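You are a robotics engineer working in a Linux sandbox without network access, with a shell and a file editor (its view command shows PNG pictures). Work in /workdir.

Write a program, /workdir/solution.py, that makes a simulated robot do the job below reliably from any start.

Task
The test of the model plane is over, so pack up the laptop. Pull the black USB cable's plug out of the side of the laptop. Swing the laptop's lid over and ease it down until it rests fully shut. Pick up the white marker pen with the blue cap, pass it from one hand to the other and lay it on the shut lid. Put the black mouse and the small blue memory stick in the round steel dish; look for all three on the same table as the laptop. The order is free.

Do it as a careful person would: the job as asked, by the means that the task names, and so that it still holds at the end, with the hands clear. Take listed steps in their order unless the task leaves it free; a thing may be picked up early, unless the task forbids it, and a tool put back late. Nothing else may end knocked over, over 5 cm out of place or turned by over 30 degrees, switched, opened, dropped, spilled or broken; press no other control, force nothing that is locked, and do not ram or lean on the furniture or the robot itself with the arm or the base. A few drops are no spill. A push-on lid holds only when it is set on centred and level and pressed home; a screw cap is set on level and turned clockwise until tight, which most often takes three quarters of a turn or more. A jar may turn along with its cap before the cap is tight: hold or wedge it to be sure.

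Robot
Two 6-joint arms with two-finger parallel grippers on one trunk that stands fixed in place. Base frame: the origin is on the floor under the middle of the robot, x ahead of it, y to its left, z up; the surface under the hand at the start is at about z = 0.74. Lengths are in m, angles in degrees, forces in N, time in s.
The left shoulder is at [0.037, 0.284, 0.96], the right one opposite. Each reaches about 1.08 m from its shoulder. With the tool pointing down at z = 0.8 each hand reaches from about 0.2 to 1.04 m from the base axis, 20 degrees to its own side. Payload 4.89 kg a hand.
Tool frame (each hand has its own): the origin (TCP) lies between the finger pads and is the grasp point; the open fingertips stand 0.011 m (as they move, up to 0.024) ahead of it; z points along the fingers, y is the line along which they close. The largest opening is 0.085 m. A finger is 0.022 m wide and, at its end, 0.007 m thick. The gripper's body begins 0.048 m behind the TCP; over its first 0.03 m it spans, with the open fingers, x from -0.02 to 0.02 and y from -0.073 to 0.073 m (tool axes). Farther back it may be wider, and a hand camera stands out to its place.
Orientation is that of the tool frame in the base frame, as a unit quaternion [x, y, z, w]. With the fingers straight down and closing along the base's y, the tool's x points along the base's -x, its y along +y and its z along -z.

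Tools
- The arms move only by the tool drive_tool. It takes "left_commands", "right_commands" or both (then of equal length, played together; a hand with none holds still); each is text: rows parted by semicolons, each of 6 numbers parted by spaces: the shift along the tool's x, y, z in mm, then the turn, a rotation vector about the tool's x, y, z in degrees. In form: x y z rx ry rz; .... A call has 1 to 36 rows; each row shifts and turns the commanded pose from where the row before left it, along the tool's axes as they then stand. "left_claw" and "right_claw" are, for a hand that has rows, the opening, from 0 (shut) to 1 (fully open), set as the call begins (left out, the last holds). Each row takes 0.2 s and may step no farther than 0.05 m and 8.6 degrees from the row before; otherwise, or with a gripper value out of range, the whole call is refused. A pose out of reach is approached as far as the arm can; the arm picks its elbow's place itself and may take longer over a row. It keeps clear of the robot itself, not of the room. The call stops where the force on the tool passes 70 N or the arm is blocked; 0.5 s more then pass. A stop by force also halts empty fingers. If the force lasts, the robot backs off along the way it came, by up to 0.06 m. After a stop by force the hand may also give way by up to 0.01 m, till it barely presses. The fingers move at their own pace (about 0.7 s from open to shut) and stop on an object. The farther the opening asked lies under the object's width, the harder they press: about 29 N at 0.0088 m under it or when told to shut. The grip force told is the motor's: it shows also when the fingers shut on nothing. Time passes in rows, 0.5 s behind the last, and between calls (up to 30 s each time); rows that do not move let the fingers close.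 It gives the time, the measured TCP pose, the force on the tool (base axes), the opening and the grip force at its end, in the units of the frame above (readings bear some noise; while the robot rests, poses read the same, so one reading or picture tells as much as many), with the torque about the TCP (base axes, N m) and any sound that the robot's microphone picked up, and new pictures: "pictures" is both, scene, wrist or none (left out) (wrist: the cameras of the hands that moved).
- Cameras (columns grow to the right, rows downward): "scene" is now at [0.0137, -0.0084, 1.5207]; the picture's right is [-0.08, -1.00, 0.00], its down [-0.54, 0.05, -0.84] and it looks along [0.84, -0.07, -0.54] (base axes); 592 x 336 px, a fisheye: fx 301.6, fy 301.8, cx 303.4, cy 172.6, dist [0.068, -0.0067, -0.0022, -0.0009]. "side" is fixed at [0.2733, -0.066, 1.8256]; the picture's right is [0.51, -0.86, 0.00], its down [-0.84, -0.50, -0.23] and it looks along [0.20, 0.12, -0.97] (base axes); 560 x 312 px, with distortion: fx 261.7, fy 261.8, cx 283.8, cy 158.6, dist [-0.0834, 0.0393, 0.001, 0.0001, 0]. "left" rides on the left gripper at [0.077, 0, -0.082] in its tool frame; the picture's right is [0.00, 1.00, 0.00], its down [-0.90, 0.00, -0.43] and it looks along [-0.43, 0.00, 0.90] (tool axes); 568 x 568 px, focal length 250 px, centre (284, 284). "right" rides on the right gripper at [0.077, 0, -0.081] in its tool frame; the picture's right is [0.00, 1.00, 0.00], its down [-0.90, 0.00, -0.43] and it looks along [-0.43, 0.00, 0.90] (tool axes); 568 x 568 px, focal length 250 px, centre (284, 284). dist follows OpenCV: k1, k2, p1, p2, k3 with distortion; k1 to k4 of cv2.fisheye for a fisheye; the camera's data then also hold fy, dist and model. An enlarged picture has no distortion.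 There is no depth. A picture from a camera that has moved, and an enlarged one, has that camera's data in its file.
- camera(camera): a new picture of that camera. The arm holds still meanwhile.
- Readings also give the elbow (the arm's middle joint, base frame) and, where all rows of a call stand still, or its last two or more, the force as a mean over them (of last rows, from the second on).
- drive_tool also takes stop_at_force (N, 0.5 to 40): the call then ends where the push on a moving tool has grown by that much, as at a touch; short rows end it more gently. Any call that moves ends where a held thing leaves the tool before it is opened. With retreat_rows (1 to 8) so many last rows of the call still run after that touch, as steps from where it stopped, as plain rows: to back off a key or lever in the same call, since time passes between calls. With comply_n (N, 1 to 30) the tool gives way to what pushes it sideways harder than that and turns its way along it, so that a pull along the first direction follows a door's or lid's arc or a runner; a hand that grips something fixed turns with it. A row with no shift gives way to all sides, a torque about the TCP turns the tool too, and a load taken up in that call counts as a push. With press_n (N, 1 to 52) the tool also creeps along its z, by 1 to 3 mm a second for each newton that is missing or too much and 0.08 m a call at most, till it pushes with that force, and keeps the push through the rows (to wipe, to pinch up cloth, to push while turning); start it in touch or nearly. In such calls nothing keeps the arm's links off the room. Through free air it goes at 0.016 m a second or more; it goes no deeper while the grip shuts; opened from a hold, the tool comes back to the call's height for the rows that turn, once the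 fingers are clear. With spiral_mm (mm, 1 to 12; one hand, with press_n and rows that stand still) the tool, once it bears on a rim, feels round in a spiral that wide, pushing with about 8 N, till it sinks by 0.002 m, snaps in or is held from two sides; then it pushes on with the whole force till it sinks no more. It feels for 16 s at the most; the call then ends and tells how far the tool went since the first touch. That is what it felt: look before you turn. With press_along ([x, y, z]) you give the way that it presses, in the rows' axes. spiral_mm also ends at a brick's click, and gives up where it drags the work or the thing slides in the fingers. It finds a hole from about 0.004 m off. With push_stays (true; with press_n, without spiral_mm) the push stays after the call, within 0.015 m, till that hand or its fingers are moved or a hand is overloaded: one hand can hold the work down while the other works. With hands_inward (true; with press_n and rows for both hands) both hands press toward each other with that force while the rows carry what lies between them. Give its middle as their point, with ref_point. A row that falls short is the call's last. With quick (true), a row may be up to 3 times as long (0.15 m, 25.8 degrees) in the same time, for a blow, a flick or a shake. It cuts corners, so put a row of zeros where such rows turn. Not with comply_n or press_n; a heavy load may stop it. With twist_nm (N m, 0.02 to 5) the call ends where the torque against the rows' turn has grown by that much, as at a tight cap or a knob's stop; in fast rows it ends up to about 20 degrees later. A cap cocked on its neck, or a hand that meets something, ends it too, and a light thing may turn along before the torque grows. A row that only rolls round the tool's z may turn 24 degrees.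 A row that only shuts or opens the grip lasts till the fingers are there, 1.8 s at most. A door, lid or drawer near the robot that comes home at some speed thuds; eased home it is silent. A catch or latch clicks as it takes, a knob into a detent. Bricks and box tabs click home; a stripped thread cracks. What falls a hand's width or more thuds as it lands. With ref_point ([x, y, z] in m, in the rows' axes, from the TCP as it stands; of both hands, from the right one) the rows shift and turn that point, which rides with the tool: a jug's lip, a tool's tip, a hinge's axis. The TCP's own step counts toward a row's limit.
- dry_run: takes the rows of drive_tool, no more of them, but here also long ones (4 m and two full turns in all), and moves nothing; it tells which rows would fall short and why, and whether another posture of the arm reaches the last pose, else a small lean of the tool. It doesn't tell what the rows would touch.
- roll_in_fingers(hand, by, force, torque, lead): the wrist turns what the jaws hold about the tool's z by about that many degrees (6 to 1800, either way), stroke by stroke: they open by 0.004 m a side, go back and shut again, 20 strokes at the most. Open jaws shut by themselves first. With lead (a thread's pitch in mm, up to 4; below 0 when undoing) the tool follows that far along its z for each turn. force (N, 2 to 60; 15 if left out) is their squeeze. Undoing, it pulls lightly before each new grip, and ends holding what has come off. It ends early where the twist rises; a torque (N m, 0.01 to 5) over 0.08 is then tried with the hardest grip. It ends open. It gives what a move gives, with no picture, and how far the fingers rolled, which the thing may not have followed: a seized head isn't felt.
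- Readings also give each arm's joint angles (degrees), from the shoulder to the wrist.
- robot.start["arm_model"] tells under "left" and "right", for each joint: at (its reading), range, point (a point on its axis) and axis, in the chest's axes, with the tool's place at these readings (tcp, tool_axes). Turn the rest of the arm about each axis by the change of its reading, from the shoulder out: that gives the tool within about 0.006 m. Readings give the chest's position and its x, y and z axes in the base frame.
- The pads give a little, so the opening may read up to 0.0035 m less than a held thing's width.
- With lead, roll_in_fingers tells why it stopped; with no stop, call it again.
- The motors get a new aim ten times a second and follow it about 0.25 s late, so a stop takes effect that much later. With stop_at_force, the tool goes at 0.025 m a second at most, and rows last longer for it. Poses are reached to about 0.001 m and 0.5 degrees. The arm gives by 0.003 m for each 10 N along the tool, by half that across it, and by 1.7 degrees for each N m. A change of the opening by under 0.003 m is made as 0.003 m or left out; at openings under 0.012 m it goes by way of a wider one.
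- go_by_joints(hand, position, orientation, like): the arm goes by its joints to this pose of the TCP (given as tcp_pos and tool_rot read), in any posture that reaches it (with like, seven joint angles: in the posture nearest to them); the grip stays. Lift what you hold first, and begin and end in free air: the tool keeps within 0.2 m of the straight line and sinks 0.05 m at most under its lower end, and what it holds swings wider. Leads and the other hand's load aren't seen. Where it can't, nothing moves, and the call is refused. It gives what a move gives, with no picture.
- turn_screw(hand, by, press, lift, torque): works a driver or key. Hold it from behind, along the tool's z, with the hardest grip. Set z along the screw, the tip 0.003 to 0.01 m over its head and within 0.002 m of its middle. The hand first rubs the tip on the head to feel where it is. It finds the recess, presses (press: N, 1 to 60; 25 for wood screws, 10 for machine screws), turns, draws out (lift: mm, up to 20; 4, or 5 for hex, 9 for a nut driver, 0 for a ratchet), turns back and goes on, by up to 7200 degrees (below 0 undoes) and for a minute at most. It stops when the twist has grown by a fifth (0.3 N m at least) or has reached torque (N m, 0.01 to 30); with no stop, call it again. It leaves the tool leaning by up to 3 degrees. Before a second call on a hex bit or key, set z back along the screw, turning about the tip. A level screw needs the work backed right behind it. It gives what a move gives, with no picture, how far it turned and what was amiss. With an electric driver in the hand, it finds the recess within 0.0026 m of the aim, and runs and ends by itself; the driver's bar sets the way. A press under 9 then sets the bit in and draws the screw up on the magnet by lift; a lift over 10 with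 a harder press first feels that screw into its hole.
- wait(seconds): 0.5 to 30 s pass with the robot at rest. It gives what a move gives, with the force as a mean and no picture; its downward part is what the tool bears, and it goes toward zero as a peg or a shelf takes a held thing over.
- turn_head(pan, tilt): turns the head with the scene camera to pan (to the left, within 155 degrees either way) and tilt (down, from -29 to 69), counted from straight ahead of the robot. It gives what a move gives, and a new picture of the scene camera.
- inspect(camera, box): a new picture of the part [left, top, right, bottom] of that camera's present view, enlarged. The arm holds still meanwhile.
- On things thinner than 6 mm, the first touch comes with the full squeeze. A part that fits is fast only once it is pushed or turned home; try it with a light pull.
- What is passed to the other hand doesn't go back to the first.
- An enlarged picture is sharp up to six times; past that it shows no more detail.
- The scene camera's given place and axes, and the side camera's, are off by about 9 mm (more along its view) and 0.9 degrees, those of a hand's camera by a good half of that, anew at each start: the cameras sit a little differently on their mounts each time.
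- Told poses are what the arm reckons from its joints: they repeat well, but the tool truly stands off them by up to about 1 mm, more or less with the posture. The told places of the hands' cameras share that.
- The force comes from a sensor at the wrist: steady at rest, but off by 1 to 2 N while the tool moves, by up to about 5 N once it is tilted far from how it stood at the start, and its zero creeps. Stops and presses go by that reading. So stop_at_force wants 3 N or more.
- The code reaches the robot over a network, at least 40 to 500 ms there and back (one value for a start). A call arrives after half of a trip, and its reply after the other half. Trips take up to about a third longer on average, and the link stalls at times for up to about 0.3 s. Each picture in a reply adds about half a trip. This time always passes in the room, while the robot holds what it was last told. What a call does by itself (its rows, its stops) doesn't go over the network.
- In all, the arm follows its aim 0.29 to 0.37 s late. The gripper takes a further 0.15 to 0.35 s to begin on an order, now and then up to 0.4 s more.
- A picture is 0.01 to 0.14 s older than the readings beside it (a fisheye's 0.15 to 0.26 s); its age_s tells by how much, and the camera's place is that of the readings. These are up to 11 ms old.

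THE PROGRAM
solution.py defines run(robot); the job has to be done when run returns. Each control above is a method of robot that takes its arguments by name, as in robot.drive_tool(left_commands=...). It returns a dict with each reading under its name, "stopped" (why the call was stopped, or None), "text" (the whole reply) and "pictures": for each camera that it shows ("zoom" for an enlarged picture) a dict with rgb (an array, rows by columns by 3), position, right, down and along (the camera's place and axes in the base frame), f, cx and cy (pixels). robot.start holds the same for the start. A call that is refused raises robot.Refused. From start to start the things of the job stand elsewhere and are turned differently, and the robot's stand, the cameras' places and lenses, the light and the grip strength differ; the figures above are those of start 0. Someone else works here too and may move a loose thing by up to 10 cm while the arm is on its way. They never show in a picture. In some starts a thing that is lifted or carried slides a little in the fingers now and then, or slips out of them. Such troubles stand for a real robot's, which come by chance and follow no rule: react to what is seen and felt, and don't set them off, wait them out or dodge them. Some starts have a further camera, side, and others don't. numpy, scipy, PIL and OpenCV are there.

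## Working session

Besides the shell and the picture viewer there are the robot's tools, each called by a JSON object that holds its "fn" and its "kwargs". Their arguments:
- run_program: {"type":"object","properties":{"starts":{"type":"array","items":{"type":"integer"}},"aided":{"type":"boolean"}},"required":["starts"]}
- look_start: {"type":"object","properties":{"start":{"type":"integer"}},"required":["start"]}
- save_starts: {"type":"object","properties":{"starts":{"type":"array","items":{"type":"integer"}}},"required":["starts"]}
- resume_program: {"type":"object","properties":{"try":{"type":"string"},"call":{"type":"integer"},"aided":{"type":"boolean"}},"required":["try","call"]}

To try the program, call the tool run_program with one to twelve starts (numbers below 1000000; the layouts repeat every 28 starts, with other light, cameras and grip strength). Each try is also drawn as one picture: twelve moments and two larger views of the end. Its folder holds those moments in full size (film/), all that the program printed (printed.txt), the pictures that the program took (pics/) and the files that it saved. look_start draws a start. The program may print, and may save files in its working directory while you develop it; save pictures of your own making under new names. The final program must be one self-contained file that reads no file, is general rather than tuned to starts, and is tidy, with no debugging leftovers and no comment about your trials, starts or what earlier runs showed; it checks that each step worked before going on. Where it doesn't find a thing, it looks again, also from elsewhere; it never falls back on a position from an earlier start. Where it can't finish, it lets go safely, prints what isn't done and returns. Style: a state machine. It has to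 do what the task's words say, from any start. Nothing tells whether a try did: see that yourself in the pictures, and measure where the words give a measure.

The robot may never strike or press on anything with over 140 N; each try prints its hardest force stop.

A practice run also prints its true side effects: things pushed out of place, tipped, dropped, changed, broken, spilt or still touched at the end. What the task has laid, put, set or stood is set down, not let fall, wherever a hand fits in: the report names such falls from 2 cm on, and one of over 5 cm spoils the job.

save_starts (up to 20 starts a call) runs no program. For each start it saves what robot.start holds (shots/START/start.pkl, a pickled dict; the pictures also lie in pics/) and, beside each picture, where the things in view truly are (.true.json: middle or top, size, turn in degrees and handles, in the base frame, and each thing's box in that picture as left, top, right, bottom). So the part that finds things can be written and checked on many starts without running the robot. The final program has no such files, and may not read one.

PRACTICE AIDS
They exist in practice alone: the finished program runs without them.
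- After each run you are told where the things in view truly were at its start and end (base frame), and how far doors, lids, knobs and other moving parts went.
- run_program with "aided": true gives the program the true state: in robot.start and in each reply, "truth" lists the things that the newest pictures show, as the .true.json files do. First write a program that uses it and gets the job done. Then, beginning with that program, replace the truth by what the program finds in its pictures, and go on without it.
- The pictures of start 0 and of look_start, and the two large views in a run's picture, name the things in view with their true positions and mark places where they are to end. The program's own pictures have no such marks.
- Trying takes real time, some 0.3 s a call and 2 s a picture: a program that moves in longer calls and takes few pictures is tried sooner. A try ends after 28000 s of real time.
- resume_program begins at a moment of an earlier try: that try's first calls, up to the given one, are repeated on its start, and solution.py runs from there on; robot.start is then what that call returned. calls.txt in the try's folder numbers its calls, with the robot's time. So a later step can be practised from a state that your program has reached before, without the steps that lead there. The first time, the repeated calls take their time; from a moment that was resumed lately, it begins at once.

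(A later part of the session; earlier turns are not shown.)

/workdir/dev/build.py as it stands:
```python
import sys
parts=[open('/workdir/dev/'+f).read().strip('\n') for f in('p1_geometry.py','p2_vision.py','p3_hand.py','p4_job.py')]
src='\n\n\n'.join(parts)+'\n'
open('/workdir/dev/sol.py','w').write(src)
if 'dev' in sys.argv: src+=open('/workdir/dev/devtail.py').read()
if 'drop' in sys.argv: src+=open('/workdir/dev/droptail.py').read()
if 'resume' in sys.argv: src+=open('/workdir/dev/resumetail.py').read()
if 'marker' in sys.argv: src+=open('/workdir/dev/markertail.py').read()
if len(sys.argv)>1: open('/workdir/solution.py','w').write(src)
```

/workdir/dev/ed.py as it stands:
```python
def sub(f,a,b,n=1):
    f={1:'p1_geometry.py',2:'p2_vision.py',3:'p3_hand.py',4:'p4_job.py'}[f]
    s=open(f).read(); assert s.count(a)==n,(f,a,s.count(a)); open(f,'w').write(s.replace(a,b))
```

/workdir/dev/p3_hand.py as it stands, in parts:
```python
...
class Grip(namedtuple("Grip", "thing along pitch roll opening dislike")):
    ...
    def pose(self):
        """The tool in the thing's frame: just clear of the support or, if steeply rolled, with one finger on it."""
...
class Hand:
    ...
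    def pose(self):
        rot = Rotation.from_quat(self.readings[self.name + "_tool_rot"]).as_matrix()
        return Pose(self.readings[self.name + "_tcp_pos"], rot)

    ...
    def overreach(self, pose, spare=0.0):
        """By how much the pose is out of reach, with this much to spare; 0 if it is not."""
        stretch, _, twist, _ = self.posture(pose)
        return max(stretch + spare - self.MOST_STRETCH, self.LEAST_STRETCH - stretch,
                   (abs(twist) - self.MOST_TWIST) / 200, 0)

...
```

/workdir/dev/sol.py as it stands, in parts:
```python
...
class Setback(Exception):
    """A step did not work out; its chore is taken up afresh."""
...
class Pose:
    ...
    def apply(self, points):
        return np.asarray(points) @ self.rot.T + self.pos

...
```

```bash
cd /workdir/dev && python3 - <<'EOF'
from ed import sub
sub(4,'best.apply([x, -0.08, 0])','best.apply([x, -0.09, 0])')
sub(4,'''        hemmed_in = len(''','''        if hand.overreach(seen @ flip @ grip.pose()) > 0.02:
            raise Setback(f"the {thing.name} lies out of reach")
        hemmed_in = len(''')
EOF
sed -n 100,262p p4_job.py
```

```text
            self.todo = [chore for chore in CHORES if chore not in self.given_up and not self.is_done(chore)]
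            if self.todo:
                return State.CHOOSE
        self.left.park()
        self.right.park()
        return State.DONE

    # States that do the work

    def shut_lid(self):
        """Reach behind the lid with shut fingers, swing it over, and feel it come to rest."""
        self.laptop, lid_angle = self.find_laptop()
        hand = self.hand_at(self.laptop.pos)

        def fingers_on_lid(angle):
            tips = turn([0, 1, 0], angle) @ [0.02 - LID_LENGTH, 0, 0.005] + [0.011 * min(1, angle / 10), 0, 0]
            return self.laptop @ Pose(HINGE + tips + tip_lead(0) * UP, tool_axes())

        sweep = [fingers_on_lid(angle) for angle in (*range(lid_angle + 20, 12, -4), 12, 9, 7, 5, 4)]
        hand.other.park()
        hand.move(hand.aim.at_height(max(hand.aim.pos[2], 1.08)), sweep[0].at_height(1.08), opening=0)
        hand.move(*sweep, tolerance=0.01)
        hand.feel(sweep[-1].shifted(-0.025 * UP), force=6, step=0.0008)
        gap = hand.pose.pos[2] - tip_lead(0) - LID_TOP
        hand.move(hand.aim.shifted(0.05 * UP), step=0.02)
        if abs(gap) > 0.003:
            raise Setback(f"the fingers came to rest {1000 * gap:.0f} mm above a shut lid's height")
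        return State.VERIFY

    def scout_dish(self):
        """Find the dish, and what stands between it and the laptop."""
        for picture, spot in self.look_around(self.last_seen.get(DISH)):
            dish = DISH.find([picture], spot, 0.28)
            if dish:
                middle = (dish.pos + self.laptop.pos) / 2
                self.way_to_dish = [HeightMap(self.hand.survey(middle), middle).obstacles(dish, DISH_GLARE)]
                self.dish, self.last_seen[DISH] = dish, dish.pos
                return State.GRASP
        raise Setback("the dish is nowhere to be seen")

    def search(self):
        """Look for the thing from one lookout after another, till a sighting is convincing."""
        thing, leads = self.chore, []
        if thing in self.handled and thing is not MARKER and self.is_done(thing):
            return State.VERIFY
        self.laptop = self.shut_laptop() or self.laptop
        for picture, spot in self.look_around(self.last_seen.get(thing)):
            leads += self.sightings(thing, [picture], spot, 0.28)
            if any(seen.score > seen.shape.least + 0.08 and not self.doubts(seen.pos) for seen in leads):
                break
        if not leads:
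            raise Setback(f"the {thing.name} is nowhere to be seen")
        self.seen = max(leads, key=lambda seen: seen.score - 0.15 * self.doubts(seen.pos))
        self.hand = self.hands.get(thing) or self.hand_at(self.seen.pos)
        return State.SURVEY

    def survey(self):
        """Measure where the thing lies and what stands round it."""
        thing, lead = self.chore, self.seen.pos
        pictures = self.hand.survey(lead)
        sightings = self.sightings(thing, pictures, lead, 0.12)
        if not sightings or sightings[0].score < BEYOND_DOUBT and not self.doubts(lead):
            self.false_leads[thing].append(lead)
            raise Setback(f"a closer look does not confirm the {thing.name}")
        best = sightings[0]
        if best.shape is MOUSE.shape and MOUSE in self.handled and shows_underside(pictures, best):
            best = OVERTURNED_MOUSE.refine(pictures, np.append(best.pos - 0.017 * UP, best.yaw))
        support = self.support_at(best.pos)
        height = support if abs(best.pos[2] - support) < 0.006 else max(best.pos[2], TABLE)
        self.seen = Sighting(best.shape, [*best.pos[:2], height], best.yaw, best.score)
        self.surroundings = [HeightMap(pictures, lead).obstacles(self.seen, thing.size)]
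        if not self.on_lid(best.pos):
            self.surroundings.append(Slab(self.laptop, np.array([*LAPTOP_HALF, LID_TOP - TABLE]) - 0.002))
        if apart(best.pos, self.last_seen.get(thing, best.pos)) > 0.01:
            self.tried_grips[thing].clear()
        self.hands[thing], self.last_seen[thing] = self.hand, best.pos
        if best.shape is MOUSE.tipped and all(self.on_lid(best.apply([x, -0.09, 0])) for x in (-0.03, 0.03)):
            return State.TOPPLE
        if best.shape is OVERTURNED_MOUSE and all(self.on_lid(best.apply([x, 0, 0])) for x in (-0.04, 0.04)):
            return State.TURN_OVER
        return State.SCOUT_DISH if thing in (STICK, MOUSE) and not self.dish else State.GRASP

    def grasp(self):
        """Close in on the thing, watching that it stays where it is, and shut the fingers on it."""
        thing, hand, seen = self.chore, self.hand, self.seen
        flips = [Pose(rot=turn(UP, yaw)) for yaw in ((0,) if thing is PLUG else (0, 180))]
        ways = [(flip, grip.seen_from(flip)) for flip in flips for grip in thing.grips]
        flip, grip = min(ways, key=lambda way: self.grip_cost(seen @ way[0], way[1]))
        if hand.overreach(seen @ flip @ grip.pose()) > 0.02:
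            raise Setback(f"the {thing.name} lies out of reach")
        hemmed_in = len(self.tried_grips[thing]) > 1 or self.grip_crowding(seen @ flip, grip, -0.002) > 0
        self.just_nudged = hemmed_in and thing is not PLUG and not self.just_nudged
        if self.just_nudged:
            return State.NUDGE
        self.tried_grips[thing].append(grip)
        hand.travel(grip.lead_in(seen @ flip)[0].shifted(0.04 * UP), grip.opening)
        above, goal = grip.lead_in(self.close_look() @ flip)
        hand.close_in(above)
        if thing is not PLUG:
            self.close_look()
        hand.close_in(goal, max(0.005, 0.3 * thing.size[2]))
        hand.take(grip, goal)
        self.handled.add(thing)
        return State.PULL if thing is PLUG else State.LIFT

    def nudge(self):
        """The fingers don't get round the thing: set them half open on its back, and drag it into the clear."""
        thing, hand, seen = self.chore, self.hand, self.seen
        length, width, height = thing.size
        opening, back = 0.4 * width, seen.apply([-0.15 * length, 0, height])

        def shift_cost(shift):
            places = [placed(thing.balls, seen.shifted(share * shift)) for share in (0.5, 1)]
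            return crowding(self.surroundings, np.vstack(places)[:, None], 0.02) + np.linalg.norm(shift)

        def pose_cost(pose):
            lean = 1 + pose.rot[2, 2]
            return 0.01 * lean + sum(hand.overreach(at) + crowding(self.surroundings, hand.parts(at, opening), 0.006)
                                     for at in (pose, pose.shifted(shift)))

        shift = min((far * heading(yaw) for far in (0.015, 0.025) for yaw in range(0, 360, 20)), key=shift_cost)
        leans = itertools.product((seen.yaw, seen.yaw + 180), (0, -20, 20, -35), (0, -10, 10))
        pose = min((Pose(back, tool_axes(*lean)) @ Pose(-tip_lead(opening) * UP) for lean in leans), key=pose_cost)
        hand.drag(pose, shift, opening)
        return State.CHOOSE

    def topple(self):
        """The mouse stands on its side, with room beside it on the lid: tip it over onto its underside."""
        top = Pose(self.seen.apply([0, -0.008, MOUSE.size[1] + tip_lead(0)]), tool_axes())
        self.hand.drag(top, -0.04 * self.seen.rot[:, 1], 0)
        return State.CHOOSE

    def turn_over(self):
        """The mouse lies on its back on the lid: swing it end over end, and set it down to sink onto its underside."""
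        hand, opening, lid = self.hand, MOUSE.grips[0].opening, self.laptop.at_height(LID_TOP)
        obstacles = self.surroundings + [Slab(self.laptop, [*LAPTOP_HALF, LID_TOP - TABLE])]

        def cost(pose):
            return hand.overreach(pose, spare=0.01) + crowding(obstacles, hand.parts(pose, opening), 0.02)

        start = min((self.seen @ Pose(0.028 * UP, tool_axes(yaw, 45)) for yaw in (0, 180)), key=cost)
        yaws = hand.side * np.array([30, 15, 45, 0, -20, -40])
        end = min((lid @ Pose(0.04 * UP - 0.03 * heading(yaw), tool_axes(yaw, -78)) for yaw in yaws), key=cost)
        if hand.overreach(end) + crowding(obstacles, hand.parts(end, opening), 0) > 0:
            raise Setback("there is no room to turn the mouse over")
        hand.travel(start.shifted(0.04 * UP), opening)
        hand.close_in(start)
        hand.take(MOUSE.grips[0], start)
        hand.move(start.shifted(0.04 * UP), end.shifted(0.03 * UP), step=0.02)
        hand.feel(end.shifted(-0.012 * UP))
        hand.let_go(UP - 0.5 * end.rot[:, 2])
        return State.CHOOSE

    def pull(self):
        """One hand holds the laptop down while the other draws the plug straight out and lays it on the table."""
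        hand, helper = self.hand, self.hand.other
        hand.load = None
        spot = self.laptop.at_height(LID_TOP) @ Pose([0.03, 0.06 * helper.side, tip_lead(0)], tool_axes(90 * hand.side))
        helper.travel(spot.shifted(0.015 * UP), 0)
        helper.feel(spot.shifted(-0.004 * UP))
        helper.drive([helper.aim] * 5, press_n=12, push_stays=True)
        hand.feel(hand.aim.shifted(-0.04 * self.seen.rot[:, 0]), force=40)
        helper.aim = helper.pose
```

```bash
cd /workdir/dev && grep -c "^turn_over\|^topple" ../runs/032*/notes.txt; for s in 213 214 226; do grep -A12 "^turn_over" ../runs/032_start$s/notes.txt | cut -c1-100; done; mkdir -p bak033 && cp p[1-4]*.py bak033/ && python3 build.py final && cmp sol.py ../solution.py && awk 'length>120' sol.py; grep -n -i "dev only\|pickle\|open(\|TEST\|trial\|start [0-9]" ../solution.py; python3 -c "import sol"; md5sum ../solution.py
```

```text
../runs/032_start213/notes.txt:0
../runs/032_start214/notes.txt:0
../runs/032_start215/notes.txt:0
../runs/032_start220/notes.txt:0
../runs/032_start222/notes.txt:3
../runs/032_start224/notes.txt:0
../runs/032_start226/notes.txt:0
227:        """How many times brighter than the rest the brightest of these points are."""
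e88638753ae5fd39b7bc2f4521009da9  ../solution.py
```

```bash
cd /workdir; md5sum solution.py; wc -l solution.py; ls; ls dev
```

```text
e88638753ae5fd39b7bc2f4521009da9  solution.py
1392 solution.py
dev
pics
runs
shots
solution.py
start0
bak023
bak026
bak031
bak033
build.py
cal0.py
col.py
common.py
devtail.py
droptail.py
e1.py
e2.py
e3.py
e4.py
e5.py
ed.py
fix10_left.npy
fix10_right.npy
hm0.py
hm1.py
hm2.py
lib.py
lib0.py
lib1.py
m.sh
markertail.py
n.sh
p1_geometry.py
p2_vision.py
p3_hand.py
p4_job.py
rep.py
resumetail.py
sol.py
t1.py
t10.py
t11.py
t12.py
t13.py
t14.py
t15.py
t16.py
t17.py
t18.py
t19.py
t2.py
t20.py
t21.py
t22.py
t23.py
t24.py
t25.py
t26.py
t27.py
t3.py
t30.py
t31.py
t32.py
t33.py
t34.py
t35.py
t36.py
t37.py
t38.py
t39.py
t4.py
t40.py
t41.py
t42.py
t5.py
t6.py
t7.py
t8.py
t9.py
tip_025_start212.pkl
tip_025_start215.pkl
tip_025_start217.pkl
v
```

```bash
cd /workdir; sed -n 1,420p solution.py
```

```text
"""Pack up the laptop: shut the lid, stow stick and mouse in the dish, unplug, pass the marker onto the lid.

Everything is found with the hand cameras. Before a pick, the hand takes a ring of pictures; these calibrate
its camera and give a height map of the surroundings, against which the grasp and the way out are planned.
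Lengths are in metres and angles in degrees, in the robot's base frame unless said otherwise.
"""

import itertools
from collections import Counter, defaultdict, namedtuple
from enum import Enum, auto
from functools import lru_cache

import cv2
import numpy as np
from scipy import ndimage
from scipy.optimize import least_squares
from scipy.spatial import KDTree
from scipy.spatial.distance import cdist
from scipy.spatial.transform import Rotation

TABLE = 0.74
LID_TOP = TABLE + 0.0225
DISH_FLOOR = TABLE + 0.014
DISH_RIM = TABLE + 0.042
DISH_ROOM = 0.061                       # radius of the dish's floor
DISH_GLARE = (0.15, 0.15, 0.2)          # the space in which reflections in the steel pass for edges
LAPTOP_HALF = (0.11, 0.16)              # front to back, side to side
HINGE = np.array([0.107, 0.0, 0.018])   # from the table under the laptop's middle, in its axes
LID_LENGTH = 0.215
PLUG_LENGTH = 0.02                      # of the body by which it is held
WOOD_TINT = np.array([0.0, -0.15, -0.48])   # logarithms of the table's red, green and blue, relative to its red

FULL_OPENING = 0.085
CAMERA = np.array([0.077, 0.0, -0.082])
FREE_HEIGHT = TABLE + 0.22              # above this, a hand clears all but the open lid
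STEEP_ROLL = 10                         # rolled farther, the upper finger barely gets round a thin thing
UP = np.array([0.0, 0.0, 1.0])
POINTING_DOWN = np.diag([-1.0, 1.0, -1.0])


class Setback(Exception):
    """A step did not work out; its chore is taken up afresh."""


# ---------------------------------------------------------------- geometry

class Pose:
    """A place and an orientation."""

    def __init__(self, pos=(0, 0, 0), rot=np.eye(3)):
        self.pos, self.rot = np.asarray(pos, float), np.asarray(rot, float)

    def __matmul__(self, other):
        return Pose(self.apply(other.pos), self.rot @ other.rot)

    def apply(self, points):
        return np.asarray(points) @ self.rot.T + self.pos

    def inverse(self):
        return Pose(-self.pos @ self.rot, self.rot.T)

    def shifted(self, shift):
        return Pose(self.pos + shift, self.rot)

    def at_height(self, z):
        return Pose([self.pos[0], self.pos[1], z], self.rot)

    def rotation_vector(self):
        return Rotation.from_matrix(self.rot).as_rotvec()


BASE = Pose()


def unit(vector):
    return vector / max(np.linalg.norm(vector), 1e-9)


def rotation(vector):
    return Rotation.from_rotvec(vector).as_matrix()


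def turn(axis, angle):
    return rotation(np.radians(angle) * np.asarray(axis, float))


def heading(yaw):
    return np.array([np.cos(np.radians(yaw)), np.sin(np.radians(yaw)), 0.0])


def bearing(vector):
    return np.degrees(np.arctan2(vector[1], vector[0]))


def apart(a, b):
    """Distance as seen from above."""
    return np.hypot(a[0] - b[0], a[1] - b[1])


def detour(start, stop, end):
    """How much longer a way gets by leading through the stop."""
    return apart(start, stop) + apart(stop, end) - apart(start, end)


def tool_axes(yaw=0.0, pitch=0.0, roll=0.0):
    """Fingers down; pitch points them along the heading, away from the camera, and roll to its left."""
    return Rotation.from_euler("ZXY", [yaw, roll, -pitch], degrees=True).as_matrix() @ POINTING_DOWN


def swing(direction):
    """The rotation vector that takes straight down into this direction."""
    return unit(np.cross(-UP, direction)) * np.arccos(np.clip(-unit(direction)[2], -1, 1))


def ramp(value, low, high):
    return np.clip((value - low) / (high - low), 0, 1)


# ---------------------------------------------------------------- the gripper's shape

def tip_lead(opening):
    """How far the fingertips stand ahead of the TCP."""
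    return np.sqrt(0.0575 ** 2 - (opening / 2 - 0.0057) ** 2) - 0.033


def bar(start, end, radius, half_breadth):
    """Balls (x, y, z, radius) that fill a link between two (y, z) points."""
    along = np.linspace(start, end, int(np.hypot(*np.subtract(end, start)) / radius) + 2)
    across = np.linspace(radius - half_breadth, half_breadth - radius, int(2 * half_breadth / radius) - 1)
    return [(x, y, z, radius) for x in across for y, z in along]


@lru_cache(maxsize=64)
def gripper_parts(opening):
    """Pads, linkage, body and camera, each as balls in the tool frame."""
    gap, tip, share = opening / 2, tip_lead(opening), opening / FULL_OPENING
    knuckle = gap + 0.0255, tip - 0.051
    elbow = 0.055 + 0.011 * share - 0.004 * share ** 2, -0.0635 - 0.024 * share
    pad = np.array(bar((gap + 0.004, tip - 0.004), (gap + 0.004, tip - 0.036), 0.004, 0.011))
    links = np.array(bar((gap + 0.008, tip - 0.028), knuckle, 0.006, 0.0135)
                     + bar(knuckle, elbow, 0.006, 0.0135)
                     + bar(elbow, (0.031, -0.0835), 0.006, 0.0135)
                     + bar((gap + 0.0075, tip - 0.0445), (0.013, -0.0775), 0.006, 0.0195))
    body = [(0, y, -0.09, 0.028) for y in (-0.016, 0, 0.016)]
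    body += [(0, 0, z, 0.04) for z in np.arange(-0.11, -0.2, -0.015)]
    camera = [(0.045, 0, -0.1, 0.02), (0.062, 0, -0.098, 0.02), (0.08, 0, -0.092, 0.024)]
    mirror = [1, -1, 1, 1]
    return [np.vstack([pad, pad * mirror]), np.vstack([links, links * mirror]), np.array(body), np.array(camera)]


def placed(balls, pose):
    return np.column_stack([pose.apply(balls[:, :3]), balls[:, 3]])


# ---------------------------------------------------------------- pictures

def white_balance(rgb):
    """The gains for red, green and blue that give the table, the warmest large area in view, the colour of wood."""
    pixels = np.log(cv2.blur(rgb, (5, 5))[::3, ::3].reshape(-1, 3) + 5.0)
    tints = (pixels - pixels[:, :1])[(pixels[:, 1] > np.log(70)) & (pixels[:, 0] < np.log(255))]
    tints = tints[np.abs(tints[:, 1] - tints[:, 2] / 3) < 0.14]
    gains = np.exp(WOOD_TINT - np.median(tints[tints[:, 2] < np.percentile(tints[:, 2], 10) + 0.15], axis=0))
    return (gains / gains.min()).astype(np.float32)


class Picture:
    """A hand camera's picture, with its colours sorted and the robot's own parts masked."""

    def __init__(self, data, gains, mount, in_the_way):
        self.rgb, self.focal = data["rgb"], data["f"]
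        self.centre = np.array([data["cx"], data["cy"]]) - 0.5
        self.told = Pose(data["position"], np.column_stack([data["right"], data["down"], data["along"]]))
        self.remount(np.zeros(6) if mount is None else mount)
        self.clear = self.mask(in_the_way, 18 if mount is None else 5)
        self.colours = self.sort_colours(gains)

    def remount(self, mount):
        """Correct the told place by a shift and a rotation vector in the camera's axes."""
        self.pose = self.told @ Pose(mount[:3], rotation(mount[3:]))

    def project(self, points):
        local = (points - self.pose.pos) @ self.pose.rot
        return self.focal * local[..., :2] / np.maximum(local[..., 2:], 1e-3) + self.centre

    def rays(self, pixels):
        rays = np.column_stack([(pixels - self.centre) / self.focal, np.ones(len(pixels))]) @ self.pose.rot.T
        return rays / np.linalg.norm(rays, axis=1, keepdims=True)

    def mask(self, balls, margin):
        clear = np.full(self.rgb.shape[:2], 255, np.uint8)
        clear[int(0.82 * len(clear)):] = 0
        offsets = balls[:, :3] - self.pose.pos
        for pixel, offset, radius in zip(self.project(balls[:, :3]), offsets, balls[:, 3]):
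            depth = offset @ self.pose.rot[:, 2]
            if depth > 2 * radius:
                size = self.focal * radius * np.linalg.norm(offset) / depth ** 2 + margin
                cv2.circle(clear, tuple(int(v) for v in pixel), int(size), 0, -1)
        return clear

    def sort_colours(self, gains):
        """For each kind of surface, how much each pixel looks like it; the table sets the scale of brightness."""
        smooth = cv2.GaussianBlur(np.float32(self.rgb), (0, 0), 0.6)
        red, green, blue = cv2.split(np.minimum((smooth + 5) * gains, 260))
        warm = np.maximum(np.log(blue / red) / WOOD_TINT[2], np.log(blue / green) / (WOOD_TINT[2] - WOOD_TINT[1]))
        woody = ramp(warm, 0.35, 0.75) * ramp(np.abs(np.log(green / red) - WOOD_TINT[1]), 0.33, 0.2)
        table = (self.clear > 0) & (woody > 0.9) & (green > 70)
        table_light = np.median(green[table]) if table.mean() > 0.02 else 185
        light = green / table_light
        dark = ramp(light, 0.42, 0.26)
        greenish = (green - red) / np.maximum(blue - red, 1)
        bluish = (ramp(np.log(blue / red), 0.15, 0.4) * ramp(np.abs(greenish - 0.28), 0.3, 0.18)
                  * ramp(blue / table_light, 0.25, 0.4))
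        spread = np.log(np.maximum.reduce([red, green, blue]) / np.minimum.reduce([red, green, blue]))
        grey = ramp(spread, 0.5, 0.3) * ramp(warm, 0.75, 0.35) * (1 - dark)
        wood = woody * (1 - dark)
        kinds = {"dark": dark, "wood": wood, "blue": bluish, "grey": grey, "white": grey * ramp(light, 0.5, 0.8),
                 "ground": np.minimum(wood + grey, 1)}
        return {name: np.dstack([np.uint8(amount * self.clear), self.clear]) for name, amount in kinds.items()}

    def sample(self, kind, points):
        """For each row of points: how many of them show this kind of surface, and how many are in view."""
        pixels = np.float32(self.project(points))
        amount, seen = cv2.remap(self.colours[kind.split()[-1]], pixels, None, cv2.INTER_LINEAR).sum(1).T / 255
        return seen - amount if kind.startswith("not ") else amount, seen

    def gloss(self, points):
        """How many times brighter than the rest the brightest of these points are."""
        grey = cv2.GaussianBlur(self.rgb.mean(2), (0, 0), 1)
        dull, bright = np.percentile(ndimage.map_coordinates(grey, self.project(points).T[::-1], order=1), (30, 98))
        return (bright + 5) / (dull + 5)


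def corner_features(picture):
    grey = cv2.cvtColor(picture.rgb, cv2.COLOR_RGB2GRAY)
    enlarged = cv2.resize(grey, None, fx=1.5, fy=1.5, interpolation=cv2.INTER_CUBIC)
    sift = cv2.SIFT_create(2500, contrastThreshold=0.02, enable_precise_upscale=True)
    corners, looks = sift.detectAndCompute(enlarged, cv2.resize(picture.clear, None, fx=1.5, fy=1.5))
    if len(corners) < 2:
        raise Setback("a picture shows nothing")
    return (np.array([corner.pt for corner in corners]) + 0.5) / 1.5 - 0.5, np.sqrt(looks / looks.sum(1, keepdims=True))


def cross_rays(first, first_pixels, second, second_pixels):
    """For matched pixels: the height at which their rays pass each other, and their miss in pixels."""
    a, b = first.rays(first_pixels), second.rays(second_pixels)
    normal, base = np.cross(a, b), second.pose.pos - first.pose.pos
    square = np.maximum((normal ** 2).sum(1), 1e-9)
    along_a, along_b = [(np.cross(base, other) * normal).sum(1) / square for other in (b, a)]
    miss = normal @ base / np.sqrt(square) / np.hypot(along_a, along_b) * first.focal
    return first.pose.pos[2] + along_a * a[:, 2], miss


def calibrate(pictures):
    """How the camera truly sits on its mount: the correction that makes the rays to matched features meet."""
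    matches = []
    for (first, (pixels_a, looks_a)), (second, (pixels_b, looks_b)) in itertools.combinations(
            [(picture, corner_features(picture)) for picture in pictures], 2):
        unlike = np.sqrt(np.maximum(2 - 2 * looks_a @ looks_b.T, 0))
        partner, (best, next_best) = unlike.argmin(1), np.partition(unlike, 1, axis=1)[:, :2].T
        sure = (best < 0.8 * next_best) & (unlike.argmin(0)[partner] == np.arange(len(partner)))
        a, b = pixels_a[sure], pixels_b[partner[sure]]
        height, miss = cross_rays(first, a, second, b)
        fair = (np.abs(miss) < 14) & (height > TABLE - 0.06) & (height < FREE_HEIGHT)
        matches.append((first, a[fair], second, b[fair]))

    def misses(mount):
        for picture in pictures:
            picture.remount(mount)
        return np.concatenate([cross_rays(*match)[1] for match in matches] + [mount[:3] * 60, mount[3:] * 30])

    mount = np.zeros(6)
    for tolerance in (2.0, 0.4):
        mount = least_squares(misses, mount, loss="cauchy", f_scale=tolerance, x_scale=0.005).x
    if (np.abs(misses(mount)) < 1).sum() < 150:
        raise Setback("too few features to calibrate the camera")
    return mount


# ---------------------------------------------------------------- finding things by their looks

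class Sighting(Pose):
    """Where a shape was seen: on its support under its middle, turned by yaw."""

    def __init__(self, shape, pos, yaw, score):
        super().__init__(pos, turn(UP, yaw))
        self.shape, self.yaw, self.score = shape, yaw, score


def region(inside, step, height, reach=0.2):
    """Grid points at a height, for which inside(x, y) holds."""
    line = (np.arange(-round(reach / step), round(reach / step)) + 0.5) * step
    x, y = np.meshgrid(line, line)
    keep = inside(x, y)
    return np.column_stack([x[keep], y[keep], np.full(keep.sum(), height)])


def box(back, front, half_width):
    """How far (x, y) lies outside a rectangle."""
    return lambda x, y: np.maximum(np.maximum(back - x, x - front), np.abs(y) - half_width)


def band(outside, low, high, step, height):
    return region(lambda x, y: (outside(x, y) > low) & (outside(x, y) <= high), step, height)


class Shape:
    """A thing's looks, as parts: each a kind of surface, a weight, and points that show it."""

    def __init__(self, parts, grid, yaws, least):
        self.parts, self.grid, self.yaws, self.least = parts, grid, np.array(yaws, float), least
        self.radius = max(np.hypot(*points[:, :2].T).max() for _, _, points in parts)
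        shuffle = np.random.default_rng(0).permutation
        self.sketch = [(kind, weight, shuffle(points)[:40]) for kind, weight, points in parts]

    @staticmethod
    def spread(points, places, frame):
        """The points for each of the places (x, y, z, yaw), which are given in the frame."""
        cos, sin = (f(np.radians(places[:, 3:])) for f in (np.cos, np.sin))
        x, y, z = points.T
        return frame.apply(np.stack([cos * x - sin * y + places[:, :1], sin * x + cos * y + places[:, 1:2],
                                     z + places[:, 2:3]], -1))

    def scores(self, parts, pictures, places, frame):
        """How well all parts agree with the pictures; the worst pictures are left out, as it may be hidden there."""
        logs = np.zeros((len(pictures), len(places)))
        for kind, weight, points in parts:
            world = self.spread(points, places, frame)
            for row, picture in zip(logs, pictures):
                amount, seen = picture.sample(kind, world)
                row += weight * np.log(amount / np.maximum(seen, 0.35 * len(points)) + 0.05)
        each = np.exp(logs / sum(weight for _, weight, _ in parts)) - 0.05
        return np.sort(each, axis=0)[len(pictures) * 2 // 5:].mean(0)

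    def seeds(self, pictures, around, reach, levels, yaws, frame):
        """The places to try; if there are very many, only those at which the first part's middle looks right."""
        kind, _, points = self.parts[0]
        anchor = points.mean(0)
        spots = np.vstack([region(lambda x, y: np.hypot(x, y) < reach, self.grid, level + anchor[2], reach)
                           for level in levels]) + [around[0], around[1], 0]
        if len(spots) * len(yaws) * len(pictures) > 40000:
            votes = sum(picture.sample(kind, frame.apply(spots)[:, None])[0] for picture in pictures)
            spots = spots[votes > 0.3 * len(pictures)]
        return np.vstack([np.column_stack([spots - turn(UP, yaw) @ anchor, np.full(len(spots), yaw)]) for yaw in yaws])

    def refine(self, pictures, place, frame=BASE):
        """The best place near this one. More than two pictures also tell the height of the support."""
        steps = np.array([self.grid / 2, self.grid / 2, 0.003 * (len(pictures) > 2),
                          np.degrees(self.grid / 2 / self.radius) * (len(self.yaws) > 1)])
        moves = np.unique(np.array(list(itertools.product((-1, 0, 1), repeat=4))) * steps, axis=0)
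        for _ in range(30):
            scores = self.scores(self.parts, pictures, place + moves, frame)
            move = moves[scores.argmax()]
            place = place + move
            if not move.any():
                moves = moves / 2
                if moves[:, 0].max() < 0.0002:
                    break
        return Sighting(self, place[:3], place[3], scores.max())

    def find_all(self, pictures, around, reach, levels=(TABLE,), yaws=None, frame=BASE, leniency=0.0):
        """The sightings within reach of a point, the best first."""
        least = self.least - leniency
        places = self.seeds(pictures, around, reach, levels, self.yaws if yaws is None else yaws, frame)
        if not len(places):
            return []
        rough = np.concatenate([self.scores(self.sketch, pictures, lot, frame)
                                for lot in np.array_split(places, len(places) // 5000 + 1)])
        sightings = []
        while len(sightings) < 5 and rough.max() > 0.7 * least:
            shortlist = places[rough >= max(np.sort(rough)[-100:][0], 0.7 * least)]
            place = shortlist[self.scores(self.parts, pictures, shortlist, frame).argmax()]
            sightings.append(self.refine(pictures, place, frame))
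            alike = np.cos(np.radians(places[:, 3] - place[3])) > 0
            rough[alike & (apart(places.T, place) < 0.8 * self.radius)] = 0
        return sorted((seen for seen in sightings if seen.score > least), key=lambda seen: -seen.score)

    def find(self, *where, **how):
        return next(iter(self.find_all(*where, **how)), None)


def stick_shape(half_width, z):
    body, metal = box(-0.029, 0.016, half_width), box(0.017, 0.028, half_width - 0.004)
    return Shape([("blue", 2, band(body, -1, 0, 0.0015, z)),
                  ("not blue", 2, band(body, 0, 0.007, 0.0015, z)),
                  ("not wood", 0.5, band(metal, -1, 0, 0.0015, z))], 0.005, range(0, 360, 15), 0.66)


def mouse_shape(z):
    """x points to the buttons, toward which it narrows; it is widest at the height z."""
    def outline(x, y):
        return (np.abs(x / 0.047) ** 2.5 + np.abs(y / (0.0285 - 0.05 * x)) ** 2.5) ** 0.4

    return Shape([("dark", 1, band(outline, 0, 1, 0.003, z)),
                  ("dark", 1, band(outline, 0.75, 1, 0.002, z)),
                  ("ground", 2, band(outline, 1, 1.25, 0.002, z))], 0.008, range(0, 360, 15), 0.8)


def tipped_mouse_shape():
    """The mouse on its side, with y pointing from its underside to its back."""
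    def section(z):
        def outside(x, y):
            size = (np.abs(x / 0.047) ** 2.5 + np.abs((y + 0.0175) / 0.036) ** 2.5 + abs(z / 0.029 - 0.9) ** 2.5) ** 0.4
            return np.maximum(0.04 * (size - 1), -0.0175 - y)
        return outside

    return Shape([("dark", 1, band(section(0.026), -1, 0, 0.003, 0.026)),
                  ("dark", 1.5, np.vstack([band(section(z), -0.004, 0, 0.002, z) for z in (0.008, 0.026, 0.044)])),
                  ("ground", 1.5, band(section(0.026), 0.003, 0.011, 0.002, 0.026))], 0.008, range(0, 360, 15), 0.82)


def marker_shape():
    cap, barrel, end, z = box(0.019, 0.0675, 0.009), box(-0.06, 0.019, 0.008), box(-0.0675, -0.06, 0.008), 0.009

    def beside(x, y):
        return (np.abs(y) > 0.009) & (np.abs(y) < 0.016) & (barrel(x, 0) < 0)

    def rounded(points):
        over_barrel = np.abs(points[:, 0]) < 0.0675
        return points + UP * (over_barrel * np.sqrt(np.maximum(0.008 ** 2 - points[:, 1] ** 2, 0)))[:, None]
```

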